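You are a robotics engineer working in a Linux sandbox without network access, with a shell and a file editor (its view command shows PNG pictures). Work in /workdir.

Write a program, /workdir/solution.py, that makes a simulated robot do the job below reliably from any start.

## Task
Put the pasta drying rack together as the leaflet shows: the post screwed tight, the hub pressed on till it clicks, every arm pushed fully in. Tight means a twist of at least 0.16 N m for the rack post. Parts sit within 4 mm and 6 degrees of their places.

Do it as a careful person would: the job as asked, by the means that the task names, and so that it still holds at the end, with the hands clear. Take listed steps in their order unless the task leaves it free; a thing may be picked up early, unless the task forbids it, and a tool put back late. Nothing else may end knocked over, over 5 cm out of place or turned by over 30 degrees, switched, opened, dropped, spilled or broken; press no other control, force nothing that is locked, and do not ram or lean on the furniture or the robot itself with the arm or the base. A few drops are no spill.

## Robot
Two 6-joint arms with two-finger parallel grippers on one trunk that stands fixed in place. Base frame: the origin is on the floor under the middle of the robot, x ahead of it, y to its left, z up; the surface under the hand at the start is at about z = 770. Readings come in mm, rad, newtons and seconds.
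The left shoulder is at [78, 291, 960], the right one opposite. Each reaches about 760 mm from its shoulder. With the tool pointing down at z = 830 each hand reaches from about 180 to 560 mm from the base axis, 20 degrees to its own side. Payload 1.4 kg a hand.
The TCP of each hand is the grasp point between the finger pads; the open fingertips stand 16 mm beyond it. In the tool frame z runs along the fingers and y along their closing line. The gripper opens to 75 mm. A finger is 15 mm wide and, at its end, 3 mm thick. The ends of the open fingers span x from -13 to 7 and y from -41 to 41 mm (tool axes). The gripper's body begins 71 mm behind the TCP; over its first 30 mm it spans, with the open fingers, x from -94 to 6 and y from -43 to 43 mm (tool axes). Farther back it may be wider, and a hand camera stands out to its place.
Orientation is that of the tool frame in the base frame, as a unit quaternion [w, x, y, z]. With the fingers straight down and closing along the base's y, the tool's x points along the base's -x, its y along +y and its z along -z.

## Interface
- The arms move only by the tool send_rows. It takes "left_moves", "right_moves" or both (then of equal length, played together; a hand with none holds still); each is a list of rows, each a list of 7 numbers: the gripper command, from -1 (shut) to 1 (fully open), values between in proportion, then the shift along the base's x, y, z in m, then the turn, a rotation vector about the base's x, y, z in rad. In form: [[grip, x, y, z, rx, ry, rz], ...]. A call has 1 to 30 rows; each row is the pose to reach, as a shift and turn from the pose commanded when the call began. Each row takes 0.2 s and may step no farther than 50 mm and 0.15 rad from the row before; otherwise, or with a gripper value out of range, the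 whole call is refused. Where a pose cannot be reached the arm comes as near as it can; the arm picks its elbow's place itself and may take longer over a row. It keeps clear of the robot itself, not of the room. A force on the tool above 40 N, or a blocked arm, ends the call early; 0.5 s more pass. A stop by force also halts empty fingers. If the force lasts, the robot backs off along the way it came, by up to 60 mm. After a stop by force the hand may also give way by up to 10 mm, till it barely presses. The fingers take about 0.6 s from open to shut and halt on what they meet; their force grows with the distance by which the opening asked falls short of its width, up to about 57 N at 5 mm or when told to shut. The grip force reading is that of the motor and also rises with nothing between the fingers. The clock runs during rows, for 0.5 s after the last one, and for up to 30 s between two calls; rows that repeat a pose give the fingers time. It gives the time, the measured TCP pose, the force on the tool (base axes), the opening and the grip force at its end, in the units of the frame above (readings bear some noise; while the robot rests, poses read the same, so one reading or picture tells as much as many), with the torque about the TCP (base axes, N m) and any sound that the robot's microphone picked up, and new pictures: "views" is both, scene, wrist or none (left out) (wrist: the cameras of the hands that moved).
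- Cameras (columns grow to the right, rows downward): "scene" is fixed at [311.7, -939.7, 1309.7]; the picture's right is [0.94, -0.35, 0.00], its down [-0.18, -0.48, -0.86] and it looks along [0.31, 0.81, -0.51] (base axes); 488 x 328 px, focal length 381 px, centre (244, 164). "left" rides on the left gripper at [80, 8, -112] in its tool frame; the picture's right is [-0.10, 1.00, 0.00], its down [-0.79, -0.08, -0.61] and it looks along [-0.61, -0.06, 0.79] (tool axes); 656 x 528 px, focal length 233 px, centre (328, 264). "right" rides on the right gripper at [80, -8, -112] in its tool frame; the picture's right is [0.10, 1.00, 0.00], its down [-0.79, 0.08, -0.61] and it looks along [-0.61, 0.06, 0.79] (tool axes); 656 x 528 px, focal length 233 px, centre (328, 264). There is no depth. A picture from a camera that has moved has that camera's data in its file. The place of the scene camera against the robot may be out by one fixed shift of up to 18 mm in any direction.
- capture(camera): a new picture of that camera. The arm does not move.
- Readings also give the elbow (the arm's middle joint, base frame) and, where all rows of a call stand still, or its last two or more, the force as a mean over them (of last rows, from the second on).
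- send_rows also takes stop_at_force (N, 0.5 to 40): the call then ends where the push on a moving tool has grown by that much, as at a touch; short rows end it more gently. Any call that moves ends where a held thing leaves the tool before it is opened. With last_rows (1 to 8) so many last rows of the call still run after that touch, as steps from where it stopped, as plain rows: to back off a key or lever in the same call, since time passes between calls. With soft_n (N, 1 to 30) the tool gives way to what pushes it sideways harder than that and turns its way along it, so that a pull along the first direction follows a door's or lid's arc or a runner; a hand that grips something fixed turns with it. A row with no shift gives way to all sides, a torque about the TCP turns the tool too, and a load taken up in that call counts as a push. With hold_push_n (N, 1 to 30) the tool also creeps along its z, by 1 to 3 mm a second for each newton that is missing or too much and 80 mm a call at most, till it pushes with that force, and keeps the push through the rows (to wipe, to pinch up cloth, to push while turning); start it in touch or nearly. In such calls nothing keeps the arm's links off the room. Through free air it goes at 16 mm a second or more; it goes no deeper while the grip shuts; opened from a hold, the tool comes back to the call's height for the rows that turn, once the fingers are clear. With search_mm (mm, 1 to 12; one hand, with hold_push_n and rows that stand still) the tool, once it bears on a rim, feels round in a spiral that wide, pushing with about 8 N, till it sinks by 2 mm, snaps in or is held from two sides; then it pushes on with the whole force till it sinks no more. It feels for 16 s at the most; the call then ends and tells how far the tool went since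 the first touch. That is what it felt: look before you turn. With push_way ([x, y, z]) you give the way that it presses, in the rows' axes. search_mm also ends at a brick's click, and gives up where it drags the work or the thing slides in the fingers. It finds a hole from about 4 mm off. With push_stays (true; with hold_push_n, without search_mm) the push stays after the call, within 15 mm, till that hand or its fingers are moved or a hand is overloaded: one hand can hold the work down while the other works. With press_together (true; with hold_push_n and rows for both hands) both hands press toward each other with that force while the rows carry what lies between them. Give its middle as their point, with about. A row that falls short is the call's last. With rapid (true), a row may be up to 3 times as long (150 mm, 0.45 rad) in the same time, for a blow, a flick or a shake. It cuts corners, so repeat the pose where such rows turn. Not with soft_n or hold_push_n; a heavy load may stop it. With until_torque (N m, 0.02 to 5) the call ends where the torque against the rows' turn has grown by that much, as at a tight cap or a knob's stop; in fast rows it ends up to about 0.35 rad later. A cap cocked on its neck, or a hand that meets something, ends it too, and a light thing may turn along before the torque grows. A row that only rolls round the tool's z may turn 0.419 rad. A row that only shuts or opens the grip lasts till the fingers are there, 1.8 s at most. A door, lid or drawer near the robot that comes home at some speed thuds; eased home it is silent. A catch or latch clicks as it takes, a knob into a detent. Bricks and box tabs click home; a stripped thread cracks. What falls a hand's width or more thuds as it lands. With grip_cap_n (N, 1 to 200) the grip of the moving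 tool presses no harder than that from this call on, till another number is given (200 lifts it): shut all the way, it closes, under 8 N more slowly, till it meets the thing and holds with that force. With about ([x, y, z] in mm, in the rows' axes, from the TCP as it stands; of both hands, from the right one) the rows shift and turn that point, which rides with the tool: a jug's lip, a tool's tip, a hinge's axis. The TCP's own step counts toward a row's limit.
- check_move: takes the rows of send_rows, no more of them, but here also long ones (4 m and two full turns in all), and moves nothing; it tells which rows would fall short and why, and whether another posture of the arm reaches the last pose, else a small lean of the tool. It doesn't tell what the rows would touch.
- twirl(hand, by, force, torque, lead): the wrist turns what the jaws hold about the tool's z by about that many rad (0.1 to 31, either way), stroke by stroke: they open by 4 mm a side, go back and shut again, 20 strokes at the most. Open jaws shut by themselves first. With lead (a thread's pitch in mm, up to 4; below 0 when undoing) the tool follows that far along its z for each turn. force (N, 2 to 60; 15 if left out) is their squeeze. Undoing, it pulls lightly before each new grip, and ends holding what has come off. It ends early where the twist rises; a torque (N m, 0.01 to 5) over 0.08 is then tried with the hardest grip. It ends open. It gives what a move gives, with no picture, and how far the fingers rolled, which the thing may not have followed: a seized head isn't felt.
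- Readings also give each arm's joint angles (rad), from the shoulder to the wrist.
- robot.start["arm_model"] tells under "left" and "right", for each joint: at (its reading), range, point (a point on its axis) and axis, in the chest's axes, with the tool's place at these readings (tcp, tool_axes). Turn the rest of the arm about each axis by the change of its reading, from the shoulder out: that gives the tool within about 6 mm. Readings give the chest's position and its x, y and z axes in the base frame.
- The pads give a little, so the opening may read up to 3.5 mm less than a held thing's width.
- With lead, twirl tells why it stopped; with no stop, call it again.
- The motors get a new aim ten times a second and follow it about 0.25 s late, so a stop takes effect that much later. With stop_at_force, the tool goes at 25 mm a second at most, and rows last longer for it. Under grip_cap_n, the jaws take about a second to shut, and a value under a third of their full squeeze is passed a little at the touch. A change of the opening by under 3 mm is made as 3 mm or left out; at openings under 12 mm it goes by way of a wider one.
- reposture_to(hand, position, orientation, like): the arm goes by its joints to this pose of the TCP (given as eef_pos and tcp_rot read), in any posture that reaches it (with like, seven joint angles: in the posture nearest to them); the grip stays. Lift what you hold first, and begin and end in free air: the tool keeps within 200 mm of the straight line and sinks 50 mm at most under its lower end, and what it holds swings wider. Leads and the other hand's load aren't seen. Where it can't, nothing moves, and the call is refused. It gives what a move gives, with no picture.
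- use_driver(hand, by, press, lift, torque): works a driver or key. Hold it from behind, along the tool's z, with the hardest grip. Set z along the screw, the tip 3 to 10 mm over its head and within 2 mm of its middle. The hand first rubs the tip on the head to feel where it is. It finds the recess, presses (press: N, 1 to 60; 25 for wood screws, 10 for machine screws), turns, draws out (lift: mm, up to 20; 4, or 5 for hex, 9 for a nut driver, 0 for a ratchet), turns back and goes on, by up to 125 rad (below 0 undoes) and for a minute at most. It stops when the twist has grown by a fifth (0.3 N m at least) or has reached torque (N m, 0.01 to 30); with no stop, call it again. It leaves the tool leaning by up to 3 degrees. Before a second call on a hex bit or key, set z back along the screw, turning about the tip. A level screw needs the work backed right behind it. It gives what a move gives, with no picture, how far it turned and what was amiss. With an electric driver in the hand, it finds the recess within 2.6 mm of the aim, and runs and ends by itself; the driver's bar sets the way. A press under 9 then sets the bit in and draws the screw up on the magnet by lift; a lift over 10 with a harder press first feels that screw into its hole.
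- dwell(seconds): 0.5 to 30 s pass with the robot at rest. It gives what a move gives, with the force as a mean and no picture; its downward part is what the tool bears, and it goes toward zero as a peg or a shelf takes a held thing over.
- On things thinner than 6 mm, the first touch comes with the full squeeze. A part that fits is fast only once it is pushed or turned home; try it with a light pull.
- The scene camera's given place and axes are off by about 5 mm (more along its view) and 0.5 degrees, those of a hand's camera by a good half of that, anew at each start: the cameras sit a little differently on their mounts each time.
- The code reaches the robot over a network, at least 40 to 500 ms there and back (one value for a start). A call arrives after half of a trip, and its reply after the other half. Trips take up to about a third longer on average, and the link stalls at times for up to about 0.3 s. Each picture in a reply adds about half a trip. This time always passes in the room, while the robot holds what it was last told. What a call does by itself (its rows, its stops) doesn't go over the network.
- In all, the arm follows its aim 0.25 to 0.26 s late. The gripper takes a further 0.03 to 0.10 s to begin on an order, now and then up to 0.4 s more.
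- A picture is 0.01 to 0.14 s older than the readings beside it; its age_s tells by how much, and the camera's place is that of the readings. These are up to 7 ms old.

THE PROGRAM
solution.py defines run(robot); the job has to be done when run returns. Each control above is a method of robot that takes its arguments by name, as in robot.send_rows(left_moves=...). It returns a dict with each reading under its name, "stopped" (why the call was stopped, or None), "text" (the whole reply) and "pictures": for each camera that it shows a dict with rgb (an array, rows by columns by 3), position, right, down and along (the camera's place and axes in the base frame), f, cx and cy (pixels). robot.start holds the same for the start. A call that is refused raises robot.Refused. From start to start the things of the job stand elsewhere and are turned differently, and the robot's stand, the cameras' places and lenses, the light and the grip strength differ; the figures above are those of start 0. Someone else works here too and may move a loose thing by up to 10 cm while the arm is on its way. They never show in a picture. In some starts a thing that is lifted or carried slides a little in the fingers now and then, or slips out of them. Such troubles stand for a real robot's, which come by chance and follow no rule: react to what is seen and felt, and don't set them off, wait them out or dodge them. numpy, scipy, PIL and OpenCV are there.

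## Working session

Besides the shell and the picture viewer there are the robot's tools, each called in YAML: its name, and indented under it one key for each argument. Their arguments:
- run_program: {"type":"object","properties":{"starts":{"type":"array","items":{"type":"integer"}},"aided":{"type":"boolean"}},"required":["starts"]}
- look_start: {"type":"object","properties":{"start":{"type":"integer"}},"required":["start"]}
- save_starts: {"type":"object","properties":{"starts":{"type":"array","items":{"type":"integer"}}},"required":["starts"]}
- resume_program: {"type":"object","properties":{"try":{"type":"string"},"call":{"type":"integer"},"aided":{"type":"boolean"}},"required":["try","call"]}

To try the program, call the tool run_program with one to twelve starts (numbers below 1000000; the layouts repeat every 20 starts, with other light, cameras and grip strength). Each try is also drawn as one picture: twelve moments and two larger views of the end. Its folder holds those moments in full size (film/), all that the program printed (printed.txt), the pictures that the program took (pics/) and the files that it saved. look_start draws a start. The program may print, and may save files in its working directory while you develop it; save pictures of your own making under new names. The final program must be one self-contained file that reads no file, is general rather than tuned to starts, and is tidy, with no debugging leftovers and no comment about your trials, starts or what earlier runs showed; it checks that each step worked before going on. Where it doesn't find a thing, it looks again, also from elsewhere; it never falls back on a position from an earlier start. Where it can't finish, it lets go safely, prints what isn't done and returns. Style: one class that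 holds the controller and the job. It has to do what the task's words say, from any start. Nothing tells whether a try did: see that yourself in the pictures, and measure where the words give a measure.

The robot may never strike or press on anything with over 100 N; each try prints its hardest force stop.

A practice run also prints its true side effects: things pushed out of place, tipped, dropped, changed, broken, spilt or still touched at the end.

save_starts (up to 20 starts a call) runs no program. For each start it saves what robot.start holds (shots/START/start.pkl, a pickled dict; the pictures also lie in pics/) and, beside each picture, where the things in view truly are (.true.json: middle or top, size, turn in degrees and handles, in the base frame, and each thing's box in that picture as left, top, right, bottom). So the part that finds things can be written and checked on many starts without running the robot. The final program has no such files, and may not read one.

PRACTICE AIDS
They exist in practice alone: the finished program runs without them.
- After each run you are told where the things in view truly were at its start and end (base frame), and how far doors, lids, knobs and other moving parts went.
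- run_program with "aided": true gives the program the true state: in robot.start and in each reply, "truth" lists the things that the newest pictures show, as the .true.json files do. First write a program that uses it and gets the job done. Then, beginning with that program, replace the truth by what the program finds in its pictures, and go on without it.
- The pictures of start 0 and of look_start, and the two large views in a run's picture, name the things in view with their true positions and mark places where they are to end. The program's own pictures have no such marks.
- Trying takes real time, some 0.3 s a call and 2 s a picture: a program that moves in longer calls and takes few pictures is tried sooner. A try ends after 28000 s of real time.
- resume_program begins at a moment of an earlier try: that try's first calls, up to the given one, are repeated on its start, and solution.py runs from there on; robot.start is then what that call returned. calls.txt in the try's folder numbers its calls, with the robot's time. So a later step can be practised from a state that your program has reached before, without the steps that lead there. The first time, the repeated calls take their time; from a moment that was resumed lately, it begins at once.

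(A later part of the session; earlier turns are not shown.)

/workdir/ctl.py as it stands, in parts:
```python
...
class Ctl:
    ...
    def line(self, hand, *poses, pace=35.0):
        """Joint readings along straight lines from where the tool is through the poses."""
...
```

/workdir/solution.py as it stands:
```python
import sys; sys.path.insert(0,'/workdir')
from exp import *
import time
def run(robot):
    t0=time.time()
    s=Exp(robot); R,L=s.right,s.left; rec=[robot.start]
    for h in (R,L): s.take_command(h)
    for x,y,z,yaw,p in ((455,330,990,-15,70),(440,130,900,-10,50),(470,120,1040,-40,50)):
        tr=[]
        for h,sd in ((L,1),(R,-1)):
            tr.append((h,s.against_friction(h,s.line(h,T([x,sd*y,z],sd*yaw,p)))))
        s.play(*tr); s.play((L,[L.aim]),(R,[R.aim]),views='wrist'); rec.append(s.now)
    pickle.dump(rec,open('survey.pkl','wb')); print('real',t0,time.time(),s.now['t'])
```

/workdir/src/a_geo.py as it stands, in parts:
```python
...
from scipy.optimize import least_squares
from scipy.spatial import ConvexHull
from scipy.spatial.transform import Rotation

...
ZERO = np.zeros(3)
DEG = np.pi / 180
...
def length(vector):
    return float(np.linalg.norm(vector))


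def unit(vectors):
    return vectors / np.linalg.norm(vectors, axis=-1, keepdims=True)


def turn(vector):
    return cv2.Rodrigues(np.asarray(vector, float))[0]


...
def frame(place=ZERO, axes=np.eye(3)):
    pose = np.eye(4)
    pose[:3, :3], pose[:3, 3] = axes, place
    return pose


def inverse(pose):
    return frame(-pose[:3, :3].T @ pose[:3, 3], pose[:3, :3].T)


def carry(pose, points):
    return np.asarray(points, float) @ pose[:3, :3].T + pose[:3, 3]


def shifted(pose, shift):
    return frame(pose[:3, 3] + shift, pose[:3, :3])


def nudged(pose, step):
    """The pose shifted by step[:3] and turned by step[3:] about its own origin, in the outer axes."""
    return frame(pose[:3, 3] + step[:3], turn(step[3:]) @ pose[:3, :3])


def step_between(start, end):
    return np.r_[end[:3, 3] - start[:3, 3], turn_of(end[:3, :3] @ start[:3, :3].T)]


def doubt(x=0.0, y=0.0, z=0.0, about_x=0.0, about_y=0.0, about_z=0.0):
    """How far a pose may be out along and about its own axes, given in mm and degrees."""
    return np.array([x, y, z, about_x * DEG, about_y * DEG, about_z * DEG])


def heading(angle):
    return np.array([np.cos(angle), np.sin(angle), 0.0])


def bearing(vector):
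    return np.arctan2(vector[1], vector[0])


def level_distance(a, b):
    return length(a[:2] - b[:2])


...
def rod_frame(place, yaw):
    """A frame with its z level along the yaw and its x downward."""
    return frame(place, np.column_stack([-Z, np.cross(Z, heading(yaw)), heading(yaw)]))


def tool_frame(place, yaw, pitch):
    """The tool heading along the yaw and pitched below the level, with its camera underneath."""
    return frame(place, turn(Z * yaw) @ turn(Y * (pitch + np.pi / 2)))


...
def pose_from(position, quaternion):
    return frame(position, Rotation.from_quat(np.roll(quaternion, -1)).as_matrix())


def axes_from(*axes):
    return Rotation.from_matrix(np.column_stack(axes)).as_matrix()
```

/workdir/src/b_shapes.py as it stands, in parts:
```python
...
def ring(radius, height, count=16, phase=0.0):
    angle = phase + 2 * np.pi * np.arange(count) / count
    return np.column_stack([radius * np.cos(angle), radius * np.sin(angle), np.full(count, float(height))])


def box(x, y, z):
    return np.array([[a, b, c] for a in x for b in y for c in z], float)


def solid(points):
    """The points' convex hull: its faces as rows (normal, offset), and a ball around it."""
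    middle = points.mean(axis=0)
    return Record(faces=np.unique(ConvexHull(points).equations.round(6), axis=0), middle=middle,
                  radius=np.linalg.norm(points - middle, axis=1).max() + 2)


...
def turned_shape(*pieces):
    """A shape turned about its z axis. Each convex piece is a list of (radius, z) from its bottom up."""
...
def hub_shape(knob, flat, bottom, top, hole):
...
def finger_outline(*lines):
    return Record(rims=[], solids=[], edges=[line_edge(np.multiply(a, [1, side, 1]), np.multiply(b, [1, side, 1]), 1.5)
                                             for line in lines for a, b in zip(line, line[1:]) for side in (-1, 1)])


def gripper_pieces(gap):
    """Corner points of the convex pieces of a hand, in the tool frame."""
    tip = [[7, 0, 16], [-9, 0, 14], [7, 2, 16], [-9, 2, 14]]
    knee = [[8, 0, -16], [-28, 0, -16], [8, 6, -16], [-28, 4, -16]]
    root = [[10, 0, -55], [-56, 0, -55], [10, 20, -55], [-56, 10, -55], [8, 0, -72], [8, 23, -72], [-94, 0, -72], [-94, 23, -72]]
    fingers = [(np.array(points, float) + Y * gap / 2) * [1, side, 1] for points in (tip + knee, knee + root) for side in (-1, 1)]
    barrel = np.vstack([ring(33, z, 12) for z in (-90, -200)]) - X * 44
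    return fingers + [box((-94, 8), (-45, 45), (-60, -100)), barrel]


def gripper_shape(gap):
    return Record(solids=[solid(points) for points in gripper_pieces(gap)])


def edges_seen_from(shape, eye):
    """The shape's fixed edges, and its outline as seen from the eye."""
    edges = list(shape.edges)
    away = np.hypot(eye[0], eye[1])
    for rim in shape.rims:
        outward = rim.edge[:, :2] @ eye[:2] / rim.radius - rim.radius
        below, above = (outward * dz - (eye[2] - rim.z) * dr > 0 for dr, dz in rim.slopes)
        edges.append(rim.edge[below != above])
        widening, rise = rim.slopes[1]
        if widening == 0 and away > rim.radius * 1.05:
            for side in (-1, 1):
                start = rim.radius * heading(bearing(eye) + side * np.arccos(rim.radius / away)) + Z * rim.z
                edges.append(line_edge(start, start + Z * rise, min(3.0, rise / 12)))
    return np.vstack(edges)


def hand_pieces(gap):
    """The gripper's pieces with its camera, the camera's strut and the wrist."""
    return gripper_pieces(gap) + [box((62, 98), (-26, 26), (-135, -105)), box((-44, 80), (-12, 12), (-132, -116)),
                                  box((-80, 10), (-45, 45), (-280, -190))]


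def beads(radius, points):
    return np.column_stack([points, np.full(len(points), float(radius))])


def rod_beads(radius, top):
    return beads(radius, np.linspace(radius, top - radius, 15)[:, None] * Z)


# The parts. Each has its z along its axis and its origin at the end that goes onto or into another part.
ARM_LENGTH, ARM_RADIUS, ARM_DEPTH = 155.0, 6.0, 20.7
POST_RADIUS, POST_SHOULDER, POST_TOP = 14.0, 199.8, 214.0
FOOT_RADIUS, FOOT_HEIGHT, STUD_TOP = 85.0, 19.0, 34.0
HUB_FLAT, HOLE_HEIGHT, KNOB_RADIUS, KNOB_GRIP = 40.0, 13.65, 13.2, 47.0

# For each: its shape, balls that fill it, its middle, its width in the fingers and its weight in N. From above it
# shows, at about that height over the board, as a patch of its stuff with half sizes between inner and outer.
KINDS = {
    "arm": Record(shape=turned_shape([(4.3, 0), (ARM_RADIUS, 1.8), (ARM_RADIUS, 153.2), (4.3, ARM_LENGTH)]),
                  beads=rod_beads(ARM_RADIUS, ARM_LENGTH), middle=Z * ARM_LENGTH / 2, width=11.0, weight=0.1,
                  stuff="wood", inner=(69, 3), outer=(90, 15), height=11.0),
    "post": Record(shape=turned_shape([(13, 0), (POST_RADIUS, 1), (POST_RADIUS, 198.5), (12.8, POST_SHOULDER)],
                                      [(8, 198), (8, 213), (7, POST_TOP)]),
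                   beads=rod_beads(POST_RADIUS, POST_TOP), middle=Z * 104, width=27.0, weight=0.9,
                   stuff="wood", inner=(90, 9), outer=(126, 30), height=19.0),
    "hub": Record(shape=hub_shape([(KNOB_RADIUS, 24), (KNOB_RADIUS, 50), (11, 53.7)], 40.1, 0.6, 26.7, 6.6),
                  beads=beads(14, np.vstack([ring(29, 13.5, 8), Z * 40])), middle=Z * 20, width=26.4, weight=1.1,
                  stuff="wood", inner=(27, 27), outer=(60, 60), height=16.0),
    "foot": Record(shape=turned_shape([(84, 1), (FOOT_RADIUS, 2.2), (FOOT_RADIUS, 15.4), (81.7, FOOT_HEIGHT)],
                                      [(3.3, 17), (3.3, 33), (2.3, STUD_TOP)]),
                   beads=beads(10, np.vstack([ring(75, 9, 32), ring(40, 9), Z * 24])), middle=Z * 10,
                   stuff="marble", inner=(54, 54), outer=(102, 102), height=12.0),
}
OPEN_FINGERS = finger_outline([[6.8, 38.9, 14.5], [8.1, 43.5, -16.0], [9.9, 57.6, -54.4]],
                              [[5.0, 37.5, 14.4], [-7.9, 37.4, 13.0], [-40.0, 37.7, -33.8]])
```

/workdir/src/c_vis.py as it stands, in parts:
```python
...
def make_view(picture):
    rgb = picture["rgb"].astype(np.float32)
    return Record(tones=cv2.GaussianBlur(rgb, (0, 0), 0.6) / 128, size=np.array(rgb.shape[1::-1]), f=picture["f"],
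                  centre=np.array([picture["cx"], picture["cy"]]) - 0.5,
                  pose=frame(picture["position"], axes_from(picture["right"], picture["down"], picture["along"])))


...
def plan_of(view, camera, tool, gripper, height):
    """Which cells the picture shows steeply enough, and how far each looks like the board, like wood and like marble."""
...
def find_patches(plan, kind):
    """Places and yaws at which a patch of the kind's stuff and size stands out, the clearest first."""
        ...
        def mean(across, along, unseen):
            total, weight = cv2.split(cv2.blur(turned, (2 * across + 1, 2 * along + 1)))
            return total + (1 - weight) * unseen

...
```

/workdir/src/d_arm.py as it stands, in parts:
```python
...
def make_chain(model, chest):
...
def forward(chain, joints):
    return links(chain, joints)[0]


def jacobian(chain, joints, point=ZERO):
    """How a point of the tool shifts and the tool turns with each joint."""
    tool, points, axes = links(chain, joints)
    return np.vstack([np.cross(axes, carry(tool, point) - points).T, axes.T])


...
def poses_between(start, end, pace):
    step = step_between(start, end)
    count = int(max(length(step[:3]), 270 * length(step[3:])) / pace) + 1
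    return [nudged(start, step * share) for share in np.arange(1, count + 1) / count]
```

```bash
cd /workdir; python3 - <<'E'
import re
p='src/b_shapes.py'; s=open(p).read()
a=s.index('def gripper_pieces(gap):'); b=s.index('def edges_seen_from')
s=s[:a]+'''def gripper_shape(gap):
    """The fingers and the body of a gripper, in the tool frame."""
    tip = [[7, 0, 16], [-9, 0, 14], [7, 2, 16], [-9, 2, 14]]
    knee = [[8, 0, -16], [-28, 0, -16], [8, 6, -16], [-28, 4, -16]]
    root = [[10, 0, -55], [-56, 0, -55], [10, 20, -55], [-56, 10, -55], [8, 0, -72], [8, 23, -72], [-94, 0, -72], [-94, 23, -72]]
    fingers = [(np.array(points, float) + Y * gap / 2) * [1, side, 1] for points in (tip + knee, knee + root) for side in (-1, 1)]
    barrel = np.vstack([ring(33, z, 12) for z in (-90, -200)]) - X * 44
    return Record(solids=[solid(points) for points in fingers + [box((-94, 8), (-45, 45), (-60, -100)), barrel]])


'''+s[b:]
a=s.index('def hand_pieces(gap):')
s=s[:a]+'''def beads(radius, points):
    """Balls as rows (x, y, z, radius). They stand in for a body where only its clearance matters."""
    return np.column_stack([points, np.full(len(points), float(radius))])


def rod_beads(radius, top):
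    return beads(radius, np.linspace(radius, top - radius, 15)[:, None] * Z)


def hand_beads(gap):
    """The fingers, the gripper's body, the wrist and the camera on its strut."""
    finger = np.array([[-1, 1, 9, 7], [-3, 2, -5, 9], [-18, 2, -15, 9], [-2, 4, -22, 9], [-10, 8, -42, 17], [-38, 5, -45, 15]])
    return np.vstack([(finger + [0, gap / 2, 0, 0]) * [1, side, 1, 1] for side in (-1, 1)]
                     + [beads(24, box((-72, -43, -14), (-24, 0, 24), [-80])), beads(36, box([-44], [0], (-120, -160, -200))),
                        beads(50, [[-35, 0, -240]]), beads(22, box([80], (-8, 8), [-120])), beads(12, box((20, 48), [0], [-124]))])


def carry_beads(pose, balls):
    return np.column_stack([carry(pose, balls[:, :3]), balls[:, 3]])


def gaps_between(balls, others):
    return cdist(balls[:, :3], others[:, :3]) - balls[:, 3:] - others[:, 3]


OPEN_FINGERS = finger_outline([[6.8, 38.9, 14.5], [8.1, 43.5, -16.0], [9.9, 57.6, -54.4]],
                              [[5.0, 37.5, 14.4], [-7.9, 37.4, 13.0], [-40.0, 37.7, -33.8]])

# The parts. Each has its z along its axis and its origin at the end that goes onto or into another part.
ARM_LENGTH, ARM_RADIUS, ARM_DEPTH = 155.0, 6.0, 20.7
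POST_RADIUS, POST_SHOULDER, POST_TOP = 14.0, 199.8, 214.0
FOOT_RADIUS, FOOT_HEIGHT, STUD_TOP = 85.0, 19.0, 34.0
HUB_FLAT, HOLE_HEIGHT, KNOB_RADIUS, KNOB_GRIP = 40.0, 13.65, 13.2, 47.0

# From above, a part shows at about its height over the board as a patch of its stuff, with half sizes between inner
# and outer, and is tried there at each of its yaws. Loose and slip tell how it may shift on the board and in the fingers.
KINDS = {
    "foot": Record(shape=turned_shape([(84, 1), (FOOT_RADIUS, 2.2), (FOOT_RADIUS, 15.4), (81.7, FOOT_HEIGHT)],
                                      [(3.3, 17), (3.3, 33), (2.3, STUD_TOP)]),
                   beads=beads(10, np.vstack([ring(75, 9, 32), ring(40, 9), Z * 24])), middle=Z * 10, lies=False,
                   stuff="marble", height=12.0, inner=(54, 54), outer=(102, 102), yaws=[0], loose=doubt(6, 6)),
    "post": Record(shape=turned_shape([(13, 0), (POST_RADIUS, 1), (POST_RADIUS, 198.5), (12.8, POST_SHOULDER)],
                                      [(8, 198), (8, 213), (7, POST_TOP)]),
                   beads=rod_beads(POST_RADIUS, POST_TOP), middle=Z * 104, lies=True,
                   stuff="wood", height=19.0, inner=(90, 9), outer=(126, 30), yaws=[0, 180], loose=doubt(2, 6, 6, 3, 1),
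                   slip=doubt(2, 1, 4, 1.5, 4), width=27.0, opening=60.0, weight=0.9),
    "hub": Record(shape=hub_shape([(KNOB_RADIUS, 24), (KNOB_RADIUS, 50), (11, 53.7)], 40.1, 0.6, 26.7, 6.6),
                  beads=beads(14, np.vstack([ring(29, 13.5, 8), Z * 40])), middle=Z * 20, lies=False,
                  stuff="wood", height=16.0, inner=(27, 27), outer=(60, 60), yaws=[0, 15, 30], loose=doubt(6, 6, 0.5, 0, 0, 6),
                  slip=doubt(2, 2, 2, 4, 4, 4), width=26.4, opening=60.0, weight=1.1),
    "arm": Record(shape=turned_shape([(4.3, 0), (ARM_RADIUS, 1.8), (ARM_RADIUS, 153.2), (4.3, ARM_LENGTH)]),
                  beads=rod_beads(ARM_RADIUS, ARM_LENGTH), middle=Z * ARM_LENGTH / 2, lies=True,
                  stuff="wood", height=11.0, inner=(69, 3), outer=(90, 15), yaws=[0], loose=doubt(2, 4, 6, 3, 1),
                  slip=doubt(2, 1, 4, 1.5, 4), width=11.0, opening=38.0, weight=0.1),
}


'''
open(p,'w').write(s)
p='src/a_geo.py'; s=open(p).read()
s=s.replace("from scipy.spatial import ConvexHull\n","from scipy.sparse.csgraph import shortest_path\nfrom scipy.spatial import ConvexHull\nfrom scipy.spatial.distance import cdist\n")
s=s.replace('''def axes_from(''','''def turn_onto(start, end):
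    """The least turn that takes one direction to another."""
    axis = np.cross(start, end)
    return turn(axis * np.arctan2(length(axis), start @ end) / max(length(axis), 1e-9))


def axes_from(''')
s=s.replace('''def step_between(''','''def varied(pose, step, pivot):
    """The pose shifted by step[:3] and turned by step[3:] about the pivot, in its own axes."""
    axes = turn(step[3:])
    return pose @ frame(pivot + step[:3] - axes @ pivot, axes)


def step_between(''')
open(p,'w').write(s)
E
cat > src/e_ctl.py <<'E'
# ---------------------------------------------------------------- the controller and the job

BOARD_LEVEL = 779.0
ROOM = 35.0                                                       # the clearance that a travelling hand tries to keep
PLAY = 0.6 * DEG                                                  # how far a joint may differ from its corrected reading
WIDE, NEAR = (14, 9, 6, 4, 2.5, 2), (6, 4, 2.5, 2)                # bands in which edges are sought

# A stance is (distance before a target, height over it, pitch in degrees).
OVERVIEWS = [((550, 320), (80, 230, 74)), ((500, -10), (110, 240, 70)), ((580, 95), (150, 120, 45))]


class RackBuilder:
    """Controls both arms and does the job. A setback is raised as a RuntimeError, and the step is then tried anew.

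    Each part has a parent (the board, a hand or another part) and its local pose in that parent. An arm's true joints
    are its readings, plus an offset found at the outset, plus the slack that its last picture showed.
    """

    def __init__(self, robot):
        self.robot, self.now, self.heard = robot, robot.start, ""
        self.hands = [self.make_hand(index, name, side) for index, (name, side) in enumerate((("left", 1), ("right", -1)))]
        self.board = Record(name="board", parent=None, local=frame(Z * BOARD_LEVEL), kind=Record(middle=ZERO))
        names = ["foot", "post", "hub"] + [f"arm {k + 1}" for k in range(8)]
        self.parts = [Record(name=name, kind=KINDS[name.split()[0]], parent=self.board, local=None, lost=True, fast=False)
                      for name in names]
        self.foot, self.post, self.hub, *self.arms = self.parts

    def make_hand(self, index, name, side):
        chest = frame(self.now["chest position"], axes_from(*self.now["chest axes"]))
        chain = make_chain(self.now["arm_model"][name], chest)
        tool = pose_from(self.now[name + "_eef_pos"], self.now[name + "_tcp_rot"])
        return Record(name=name, index=index, side=side, chain=chain, base=chain.points[0],
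                      mount=inverse(tool) @ make_view(self.now["pictures"][name]).pose, offset=np.zeros(6), slack=np.zeros(6),
                      aim=None, adrift=True, fix=None, opening=75.0, hold=None)

    # ------------------------------------------------------------ where things are

    def call(self, control, **arguments):
        self.now = getattr(self.robot, control)(**arguments)
        self.heard += "".join(line for line in self.now["text"].splitlines() if line.startswith("heard"))

    def joints(self, hand):
        """The joint readings, sharpened by the finer reading of the tool's pose."""
        coarse = np.array(self.now[hand.name + "_joint angles"])[JOINTS]
        tool = pose_from(self.now[hand.name + "_eef_pos"], self.now[hand.name + "_tcp_rot"])
        weight = np.array([8, 8, 8, 1000, 1000, 1000.0])
        miss = step_between(forward(hand.chain, coarse), tool) * weight
        slopes = jacobian(hand.chain, coarse) * weight[:, None]
        return coarse + np.linalg.solve(slopes.T @ slopes + 1500 ** 2 * np.eye(6), slopes.T @ miss)

    def tool(self, hand, joints=None):
        return forward(hand.chain, (self.joints(hand) if joints is None else joints) + hand.offset + hand.slack)

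    def gap(self, hand):
        return self.now[hand.name + "_finger_gap"]

    def other(self, hand):
        return self.hands[1 - hand.index]

    def by_distance(self, place):
        return sorted(self.hands, key=lambda hand: level_distance(hand.base, place))

    def pose(self, thing, tools=None):
        if thing in self.hands:
            return self.tool(thing) if tools is None else tools[thing.index]
        return thing.local if thing.parent is None else self.pose(thing.parent, tools) @ thing.local

    def middle(self, part):
        return carry(self.pose(part), part.kind.middle)

    def level(self):
        return self.board.local[2, 3]

    def attach(self, part, parent):
        part.local, part.parent = inverse(self.pose(parent)) @ self.pose(part), parent

    def held(self, hand):
        return next((part for part in self.parts if part.parent is hand), None)

    def is_known(self, thing):
        return thing not in self.parts or not thing.lost and self.is_known(thing.parent)

    def known(self):
        return [part for part in self.parts if self.is_known(part)]

    def rack(self):
        """The foot with all that has been put onto it."""
        return [part for part in self.parts if part is self.foot or part.parent in self.parts]

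    # ------------------------------------------------------------ reach and room

    def solve(self, hand, pose, seed=None):
        """The joint readings at which the tool comes nearest to the pose, and by how many mm it misses."""
        error = hand.offset + hand.slack
        seed = self.joints(hand) if seed is None else seed
        joints, miss = solve(hand.chain, pose, seed + error, hand.chain.low + error, hand.chain.high + error)
        return joints - error, miss

    def reach(self, hand, pose, seed=None):
        joints, miss = self.solve(hand, pose, seed)
        if miss > 6:
            raise RuntimeError(f"the {hand.name} hand cannot reach {pose[:3, 3].round()}")
        return joints

    def clearance(self, hand, spare=()):
        """A function that tells how far the hand and its load, at a tool pose, stay from all but the spared parts."""
        load, other = self.held(hand), self.other(hand)
        own = [hand_beads(load.kind.width if load else hand.opening)]
        own = np.vstack(own + [carry_beads(load.local, load.kind.beads)] if load else own)
        others = np.vstack([carry_beads(self.pose(part), part.kind.beads) for part in self.known() if part not in (load, *spare)]
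                           + [carry_beads(self.tool(other), hand_beads(other.opening) + [0, 0, 0, 15])])

        def room(tool):
            balls = carry_beads(tool, own)
            return min(gaps_between(balls, others).min(), (balls[:, 2] - balls[:, 3]).min() - self.level())
        return room

    def can_reach(self, hand, *poses):
        return all(self.solve(hand, pose)[1] < 1.5 for pose in poses)

    def facing(self, hand, target, stance, outward=0.0):
        """The tool's pose in a stance toward the target, swung by so many degrees away from the other hand."""
        distance, height, pitch = stance
        yaw = bearing(target - hand.base) - hand.side * outward * DEG
        return tool_frame(target - distance * heading(yaw) + Z * height, yaw, pitch * DEG)

    # ------------------------------------------------------------ moves

    def take_command(self, hand):
        """Gives the arm an aim that is known exactly: the pose in which it stands."""
        hand.aim = np.clip(self.joints(hand), hand.chain.low, hand.chain.high)
        pose = forward(hand.chain, hand.aim)
        try:
            self.call("reposture_to", hand=hand.name, position=pose[:3, 3].tolist(), like=np.insert(hand.aim, 2, 0).tolist(),
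                      orientation=np.roll(Rotation.from_matrix(pose[:3, :3]).as_quat(), 1).tolist())
            hand.adrift = False
        except self.robot.Refused:
            hand.adrift = True

    def play(self, *tracks, may_stop=False):
        """Plays (hand, joint aims) tracks of equal length together, adding rows wherever a step is too long."""
        tracks = [(hand, np.clip([hand.aim, *aims], hand.chain.low, hand.chain.high)) for hand, aims in tracks]
        marks, times = np.arange(len(tracks[0][1])), []
        for k in marks[:-1]:
            steps = [step_between(forward(hand.chain, aims[k]), forward(hand.chain, aims[k + 1])) for hand, aims in tracks]
            pieces = int(max(max(length(step[:3]) / 44, length(step[3:]) / 0.135) for step in steps)) + 1
            times += list(k + np.arange(1, pieces + 1) / pieces)
        for first in range(0, len(times), 30):
            moves = {}
            for hand, aims in tracks:
                start = forward(hand.chain, hand.aim)
                rows = np.column_stack([np.interp(times[first:first + 30], marks, column) for column in aims.T])
                steps = np.array([step_between(start, forward(hand.chain, row)) for row in rows]) / [1000, 1000, 1000, 1, 1, 1]
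                moves[hand.name + "_moves"] = np.insert(steps, 0, hand.opening / 37.5 - 1, axis=1).tolist()
                hand.aim = rows[-1]
            self.call("send_rows", **moves)
            trouble = self.now["stopped"] or ("out of reach" in self.now["text"] and "a row was out of reach")
            if trouble:
                for hand, _ in tracks:
                    self.take_command(hand)
                if may_stop:
                    return False
                raise RuntimeError(trouble)
        return True

    def set_opening(self, hand, opening):
        if opening != hand.opening:
            hand.opening = opening
            self.play((hand, [hand.aim]))

    def give(self, hand, joints, force=ZERO, torque=ZERO, point=ZERO):
        """How far the joints give when the hand exerts a force (N) at a point of the tool, and a torque (N m)."""
        return jacobian(hand.chain, joints + hand.offset, point).T @ np.r_[force / 1000, torque] / STIFFNESS

    def twist(self, hand):
        """The torque about the upright through the TCP that the strain in the joints stands for."""
        joints = self.joints(hand)
        return np.linalg.solve(jacobian(hand.chain, joints + hand.offset).T, STIFFNESS * (hand.aim - joints))[5]

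    def neutral(self, hand, joints):
        """The aim at which the joints would rest there under the hand's load, were there no friction."""
        load = self.held(hand)
        return joints + self.give(hand, joints, Z * load.kind.weight, point=carry(load.local, load.kind.middle)) if load else joints

    def relax(self, *hands):
        self.play(*[(hand, [self.neutral(hand, self.joints(hand))] * 2) for hand in hands])

    def follow(self, hand, path, **wrench):
        """Takes the joints along the path, leading each by its dead band while it moves."""
        reached, lead, aims = self.joints(hand), np.zeros(6), []
        for joints in path:
            moving = np.abs(joints - reached) > 0.15 * DEG
            lead, reached = np.where(moving, np.sign(joints - reached), lead), np.where(moving, joints, reached)
            aims.append(self.neutral(hand, joints) + lead * DEAD_BAND + self.give(hand, joints, **wrench))
        self.play((hand, aims + [aims[-1]] * 2 + [self.neutral(hand, path[-1])]))

    def move(self, hand, *poses, pace=25.0, **wrench):
        """Takes the tool through the poses in straight lines, as far as it reaches."""
        path, start = [self.joints(hand)], self.tool(hand)
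        for end in poses:
            for pose in poses_between(start, end, pace):
                path.append(self.solve(hand, pose, path[-1])[0])
            start = end
        self.follow(hand, path[1:-1] + [(path[-2] + path[-1]) / 2, path[-1]], **wrench)

    def withdraw(self, hand, distance):
        tool = self.tool(hand)
        self.move(hand, shifted(tool, -distance * tool[:3, 2]))

    def travel(self, hand, goal):
        """Takes the tool to the goal by the shortest way that keeps clear of the parts and of the other hand."""
        if hand.adrift:
            self.take_command(hand)
        hand.fix, room = None, self.clearance(hand)
        nodes = [self.joints(hand), self.reach(hand, goal)]
        for joints, pose in zip(list(nodes), (self.tool(hand), goal)):
            back = 90 * unit((hand.base - pose[:3, 3]) * [1, 1, 0])
            up = Z * max(60.0, self.level() + 300 - pose[2, 3])
            nodes += [self.solve(hand, shifted(pose, shift), joints)[0] for shift in (Z * 70, up, back + Z * 40, back + up)]
        nodes.append(self.solve(hand, self.resting(hand))[0])

        def leg(start, end):
            step = step_between(self.tool(hand, nodes[start]), self.tool(hand, nodes[end]))
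            count = int(max(length(step[:3]) / 32, length(step[3:]) / 0.12, np.abs(nodes[end] - nodes[start]).max() / 0.15)) + 1
            return np.linspace(nodes[start], nodes[end], count + 1)

        costs, least = np.zeros((2, len(nodes), len(nodes)))
        for start, end in zip(*np.triu_indices(len(nodes), 1)):
            rooms = np.array([room(self.tool(hand, joints)) for joints in leg(start, end)])
            costs[start, end] = len(rooms) + np.sum((np.maximum(ROOM - rooms, 0) / 6) ** 2)
            least[start, end] = least[end, start] = rooms.min()
        following = shortest_path(costs, directed=False, indices=1, return_predecessors=True)[1]
        path, start = [], 0
        while start != 1:
            if least[start, following[start]] < min(3, room(self.tool(hand)), room(goal)) - 3:
                raise RuntimeError(f"the {hand.name} hand has no clear way to {goal[:3, 3].round()}")
            path += list(leg(start, following[start]))
            start = following[start]
        self.follow(hand, path[1:-1] + [(path[-2] + path[-1]) / 2, path[-1]])

    def resting(self, hand):
        return tool_frame(np.array([330, hand.side * 380, self.level() + 230]), 0.0, 65 * DEG)

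    def park(self, hand):
        if length(self.tool(hand)[:3, 3] - self.resting(hand)[:3, 3]) > 40:
            self.travel(hand, self.resting(hand))

    def land(self, hand, goal, way, beyond=0.0):
        """Runs up to the goal along the way, and beyond it, with every joint sliding so that friction acts alike each time.

        What the joints fall short of a goal in free air is made up for in the landings that follow.
        """
        start = self.joints(hand)
        there, past = (self.reach(hand, shifted(goal, way * distance)) for distance in (0, beyond))
        back = self.solve(hand, shifted(goal, -15 * way), there)[0]
        side = np.where(np.abs(there - back) > 0.3 * DEG, np.sign(there - back), 1.0)
        back = there - side * np.maximum(np.abs(there - back), np.repeat([0.8, 1.6], 3) * DEG)
        fix, gain = (np.zeros(6), 1.0) if hand.fix is None else (hand.fix, 0.5)
        aims = [self.neutral(hand, start + (back - start) * share) + np.sign(back - start) * DEAD_BAND for share in (0.5, 1, 1, 1)]
        aims += [self.neutral(hand, joints) + side * DEAD_BAND for joints in [*np.linspace(back, there, 5), (there + past) / 2, past, past]]
        self.play((hand, aims + fix))
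        hand.fix = fix if beyond else fix + gain * (past - self.joints(hand))

E
cat > src/f_see.py <<'E'
    # ------------------------------------------------------------ seeing

    def shoot(self, *hands):
        """New pictures from these hands, with the state of both hands at that moment."""
        views = []
        for hand in hands:
            self.call("capture", camera=hand.name)
            views.append((hand, make_view(self.now["pictures"][hand.name])))
        return Record(views=views, joints=[self.joints(hand) for hand in self.hands], slack=[hand.slack for hand in self.hands],
                      grippers=[gripper_shape(self.gap(hand)) for hand in self.hands])

    def tools_at(self, moment):
        return [forward(hand.chain, joints + hand.offset + slack) for hand, joints, slack in zip(self.hands, moment.joints, moment.slack)]

    def camera_at(self, moment):
        hand = moment.views[0][0]
        return self.tools_at(moment)[hand.index] @ hand.mount

    def adjust(self, moments, measured, loose, widths, play=PLAY, offsets=0.0):
        """Fits the joints and the loose (thing, doubt) pairs to the edges of the measured parts.

        Nothing changes until the result's accept() is called. Its shares tell how much of each part's outline was found.
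        """
        parts = measured + [part for part in self.known() if part not in measured]
        shots = [(k, hand, view) for k, moment in enumerate(moments) for hand, view in moment.views]
        spread = np.zeros((1 + len(moments), 2, 6))
        spread[0] = offsets
        for k, hand, _ in shots:
            spread[1 + k, hand.index] = play
        spread = np.vstack([spread.reshape(-1, 6)] + [amount for _, amount in loose])
        state = np.vstack([hand.offset for hand in self.hands] + [moment.slack for moment in moments] + [np.zeros((len(loose), 6))])
        free, before = spread > 0, [thing.local for thing, _ in loose]

        def apply(x):
            values = state.copy()
            values[free] = x
            values = iter(values)
            for hand in self.hands:
                hand.offset = next(values)
            for moment in moments:
                moment.slack = [next(values), next(values)]
            for (thing, _), local in zip(loose, before):
                thing.local = varied(local, next(values), thing.kind.middle)

        def place(x):
            apply(x)
            tools = [self.tools_at(moment) for moment in moments]
            return np.array([inverse(tools[k][hand.index] @ hand.mount) @ np.array([self.pose(part, tools[k]) for part in parts] + tools[k])
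                             for k, hand, _ in shots])

        shapes = [[part.kind.shape for part in parts] + moments[k].grippers for k, _, _ in shots]
        result = fit([view for _, _, view in shots], shapes, len(measured), place, spread[free], widths, state[free])
        apply(state[free])
        result.shares = result.matched.sum(axis=0) / (result.shown.sum(axis=0) + 8)
        result.accept = lambda: apply(result.x)
        return result

    def look(self, hands, loose, widths=NEAR, measured=None):
        """Measures the loose (part, doubt) pairs in new pictures, and tells whether the first of them was recognised.

        Where that part doesn't match, it is tried from the edges of its doubt as well.
        """
        moment, (subject, amount) = self.shoot(*hands), loose[0]
        measured = [subject] + [part for part in measured or self.known() if part is not subject]
        local, results = subject.local, []
        steps = [np.zeros(6)] + [2.5 * sign * step for step in np.diag(amount) if step.any() for sign in (-1, 1)]
        for step in steps:
            subject.local = varied(local, step, subject.kind.middle)
            results.append(self.adjust([moment], measured, loose, widths))
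            if results[-1].shares[0] > CLEAR:
                break
        subject.local, best = local, max(results, key=lambda result: result.shares[0])
        if best.shares[0] < FAINT:
            return False
        best.accept()
        for hand in hands:
            hand.slack = moment.slack[hand.index]
        return True

    def plan_at(self, moment, height):
        hand, view = moment.views[0]
        return plan_of(view, self.camera_at(moment), self.tools_at(moment)[hand.index], moment.grippers[hand.index], self.level() + height)

    def is_taken(self, part):
        """Whether the part would lie mostly inside another one."""
        others = [carry_beads(self.pose(other), other.kind.beads) for other in self.known() if other is not part]
        return bool(others) and np.mean(gaps_between(carry_beads(self.pose(part), part.kind.beads), np.vstack(others)).min(axis=1) < 0) > 0.4

    def sight(self, moment, part, play):
        """Poses in which the lost part's outline fits a patch of its stuff in the picture, the best first."""
        kind, last, slack, sightings = part.kind, part.local, moment.slack, []
        plan = self.plan_at(moment, kind.height)
        for _, place, yaw in find_patches(plan, kind)[:10] if plan else []:
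            for angle in yaw + np.array(kind.yaws) * DEG:
                part.local = rod_frame(place + Z * kind.height, angle) @ frame(-kind.middle) if kind.lies else frame(place, turn(Z * angle))
                if not self.is_taken(part):
                    result = self.adjust([moment], [part], [(part, 2 * kind.loose)], WIDE, play)
                    result.accept()
                    sightings.append(Record(share=result.shares[0], local=part.local, moment=moment,
                                            seen=inverse(self.camera_at(moment)) @ self.pose(part)))
                    moment.slack = slack
        part.local = last
        return sorted((one for one in sightings if one.share > CLEAR), key=lambda one: -one.share)

    def spot_lost(self, moment):
        for kind in KINDS.values():
            lost = [part for part in self.parts if part.lost and part.kind is kind]
            for sighting in self.sight(moment, lost[0], PLAY / 3) if lost else []:
                if lost:
                    part, last = lost[0], lost[0].local
                    part.local = sighting.local
                    if self.is_taken(part):
                        part.local = last
                    else:
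                        lost.pop(0).lost = False

    def calibrate_mount(self, hand, moments):
        """Finds how the camera sits on the hand from the outline of the open fingers."""
        views = [view for moment in moments for owner, view in moment.views if owner is hand]
        result = fit(views, [[OPEN_FINGERS]] * len(views), 1, lambda x: np.array([[inverse(nudged(hand.mount, x))]] * len(views)),
                     doubt(2.5, 2.5, 2.5, 0.25, 0.25, 0.25), WIDE)
        hand.mount = nudged(hand.mount, result.x)

    def calibrate_roughly(self, moments):
        """Finds the joints' offsets with which the foot, the post and the hub show at one place in all pictures."""
        groups = [(part, [one for moment in moments for one in self.sight(moment, part, 3 * DEG)[:1]])
                  for part in (self.foot, self.post, self.hub)]
        groups = [(part, sightings) for part, sightings in groups if sightings]

        def misses(x):
            for hand, offset in zip(self.hands, x.reshape(2, 6)):
                hand.offset = offset * 2.5 * DEG
            rows = [x]
            for part, sightings in groups:
                places = np.array([carry(self.camera_at(one.moment) @ one.seen, part.kind.middle) for one in sightings])
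                rows.append((places - np.r_[places.mean(axis=0)[:2], self.level() + part.kind.height]).ravel() / 4)
            return np.concatenate(rows)

        misses(least_squares(misses, np.zeros(12), loss="soft_l1").x)
        for part, sightings in groups:
            best = max(sightings, key=lambda one: one.share)
            change = self.camera_at(best.moment) @ best.seen @ inverse(self.board.local @ best.local)
            shift = carry(change, carry(self.board.local @ best.local, part.kind.middle)) - carry(self.board.local @ best.local, part.kind.middle)
            part.local, part.lost = shifted(best.local, shift * [1, 1, 0]), False

    def calibrate_finely(self, moments):
        loose = [(part, part.kind.loose) for part in self.known()] + [(self.board, doubt(z=3))]
        if self.known():
            self.adjust(moments, self.known(), loose, WIDE, PLAY / 2, 2.5 * DEG).accept()

    def survey(self):
        """Looks over the work area with both hands, corrects their cameras and joints by it, and finds the parts."""
        moments = []
        for hand in self.hands:
            self.take_command(hand)
        for hand in self.hands:
            for (x, y), stance in OVERVIEWS:
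                self.travel(hand, self.facing(hand, np.array([x, hand.side * y, self.level()]), stance))
                moments.append(self.shoot(hand))
            self.park(hand)
            self.calibrate_mount(hand, moments)
        self.calibrate_roughly(moments)
        self.calibrate_finely(moments)
        for moment in moments[::3] + moments[1::3] + moments[2::3]:
            self.spot_lost(moment)
        self.calibrate_finely(moments)
        self.moments = moments

E
python3 - <<'E'
p='/workdir/src/e_ctl.py'; s=open(p).read()
s=s.replace("WIDE, NEAR =","CLEAR, FAINT = 0.55, 0.35                                         # shares of an outline that must be found\nWIDE, NEAR =")
open(p,'w').write(s)
E
cat > src/z_dev.py <<'E'

# ---------------------------------------------------------------- development harness
import pickle, time, traceback
np.set_printoptions(precision=2, suppress=True, linewidth=220)
STD = ('stops so far', 't:', 'left_', 'right_', 'chest', 'left joints', 'right joints')


class Dev(RackBuilder):
    n = 0

    def call(self, control, **a):
        super().call(control, **a)
        self.n += 1
        o = self.now
        extra = [l for l in o['text'].split('\n') if not l.startswith(STD)]
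        if control != 'capture' and (extra or o['stopped']):
            print(f'  [{self.n}] t={o["t"]}', control, o['stopped'], extra)

    def save(self, name):
        pickle.dump({k: v for k, v in self.__dict__.items() if k not in ('robot',)}, open(name + '.snap', 'wb'))

    @classmethod
    def restore(cls, robot, path):
        s = cls.__new__(cls)
        s.__dict__.update(pickle.load(open(path, 'rb')))
        s.robot = robot
        if robot is not None:
            s.now = robot.start
        for part in s.parts:
            part.kind = KINDS[part.name.split()[0]]
        return s

    def calibrate_roughly(self, moments):
        self.moments = moments
        self.save('survey')
        super().calibrate_roughly(moments)

    def report(self):
        print('level', round(self.level(), 1), 'offsets', [h.offset / DEG for h in self.hands])
        print(' '.join(f'{p.name[0]}:' + ('lost' if p.lost else ','.join(f'{v:.0f}' for v in self.middle(p))) for p in self.parts))
E
cat > mk.sh <<'E'
#!/bin/bash
# mk.sh [tail.py] : builds rack.py (final form) and dev.py / solution.py (with the harness)
cd /workdir
cat src/[a-y]_*.py > rack.py
cat rack.py src/z_dev.py > devrack.py
cat devrack.py ${1:-/dev/null} > solution.py
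E
chmod +x mk.sh
cat > tmp/t_survey.py <<'E'

def run(robot):
    s = Dev(robot)
    s.survey()
    s.report()
    print('t', s.now['t'])
E
./mk.sh tmp/t_survey.py; python3 -c "
import solution"
```

```text
(no output)
```

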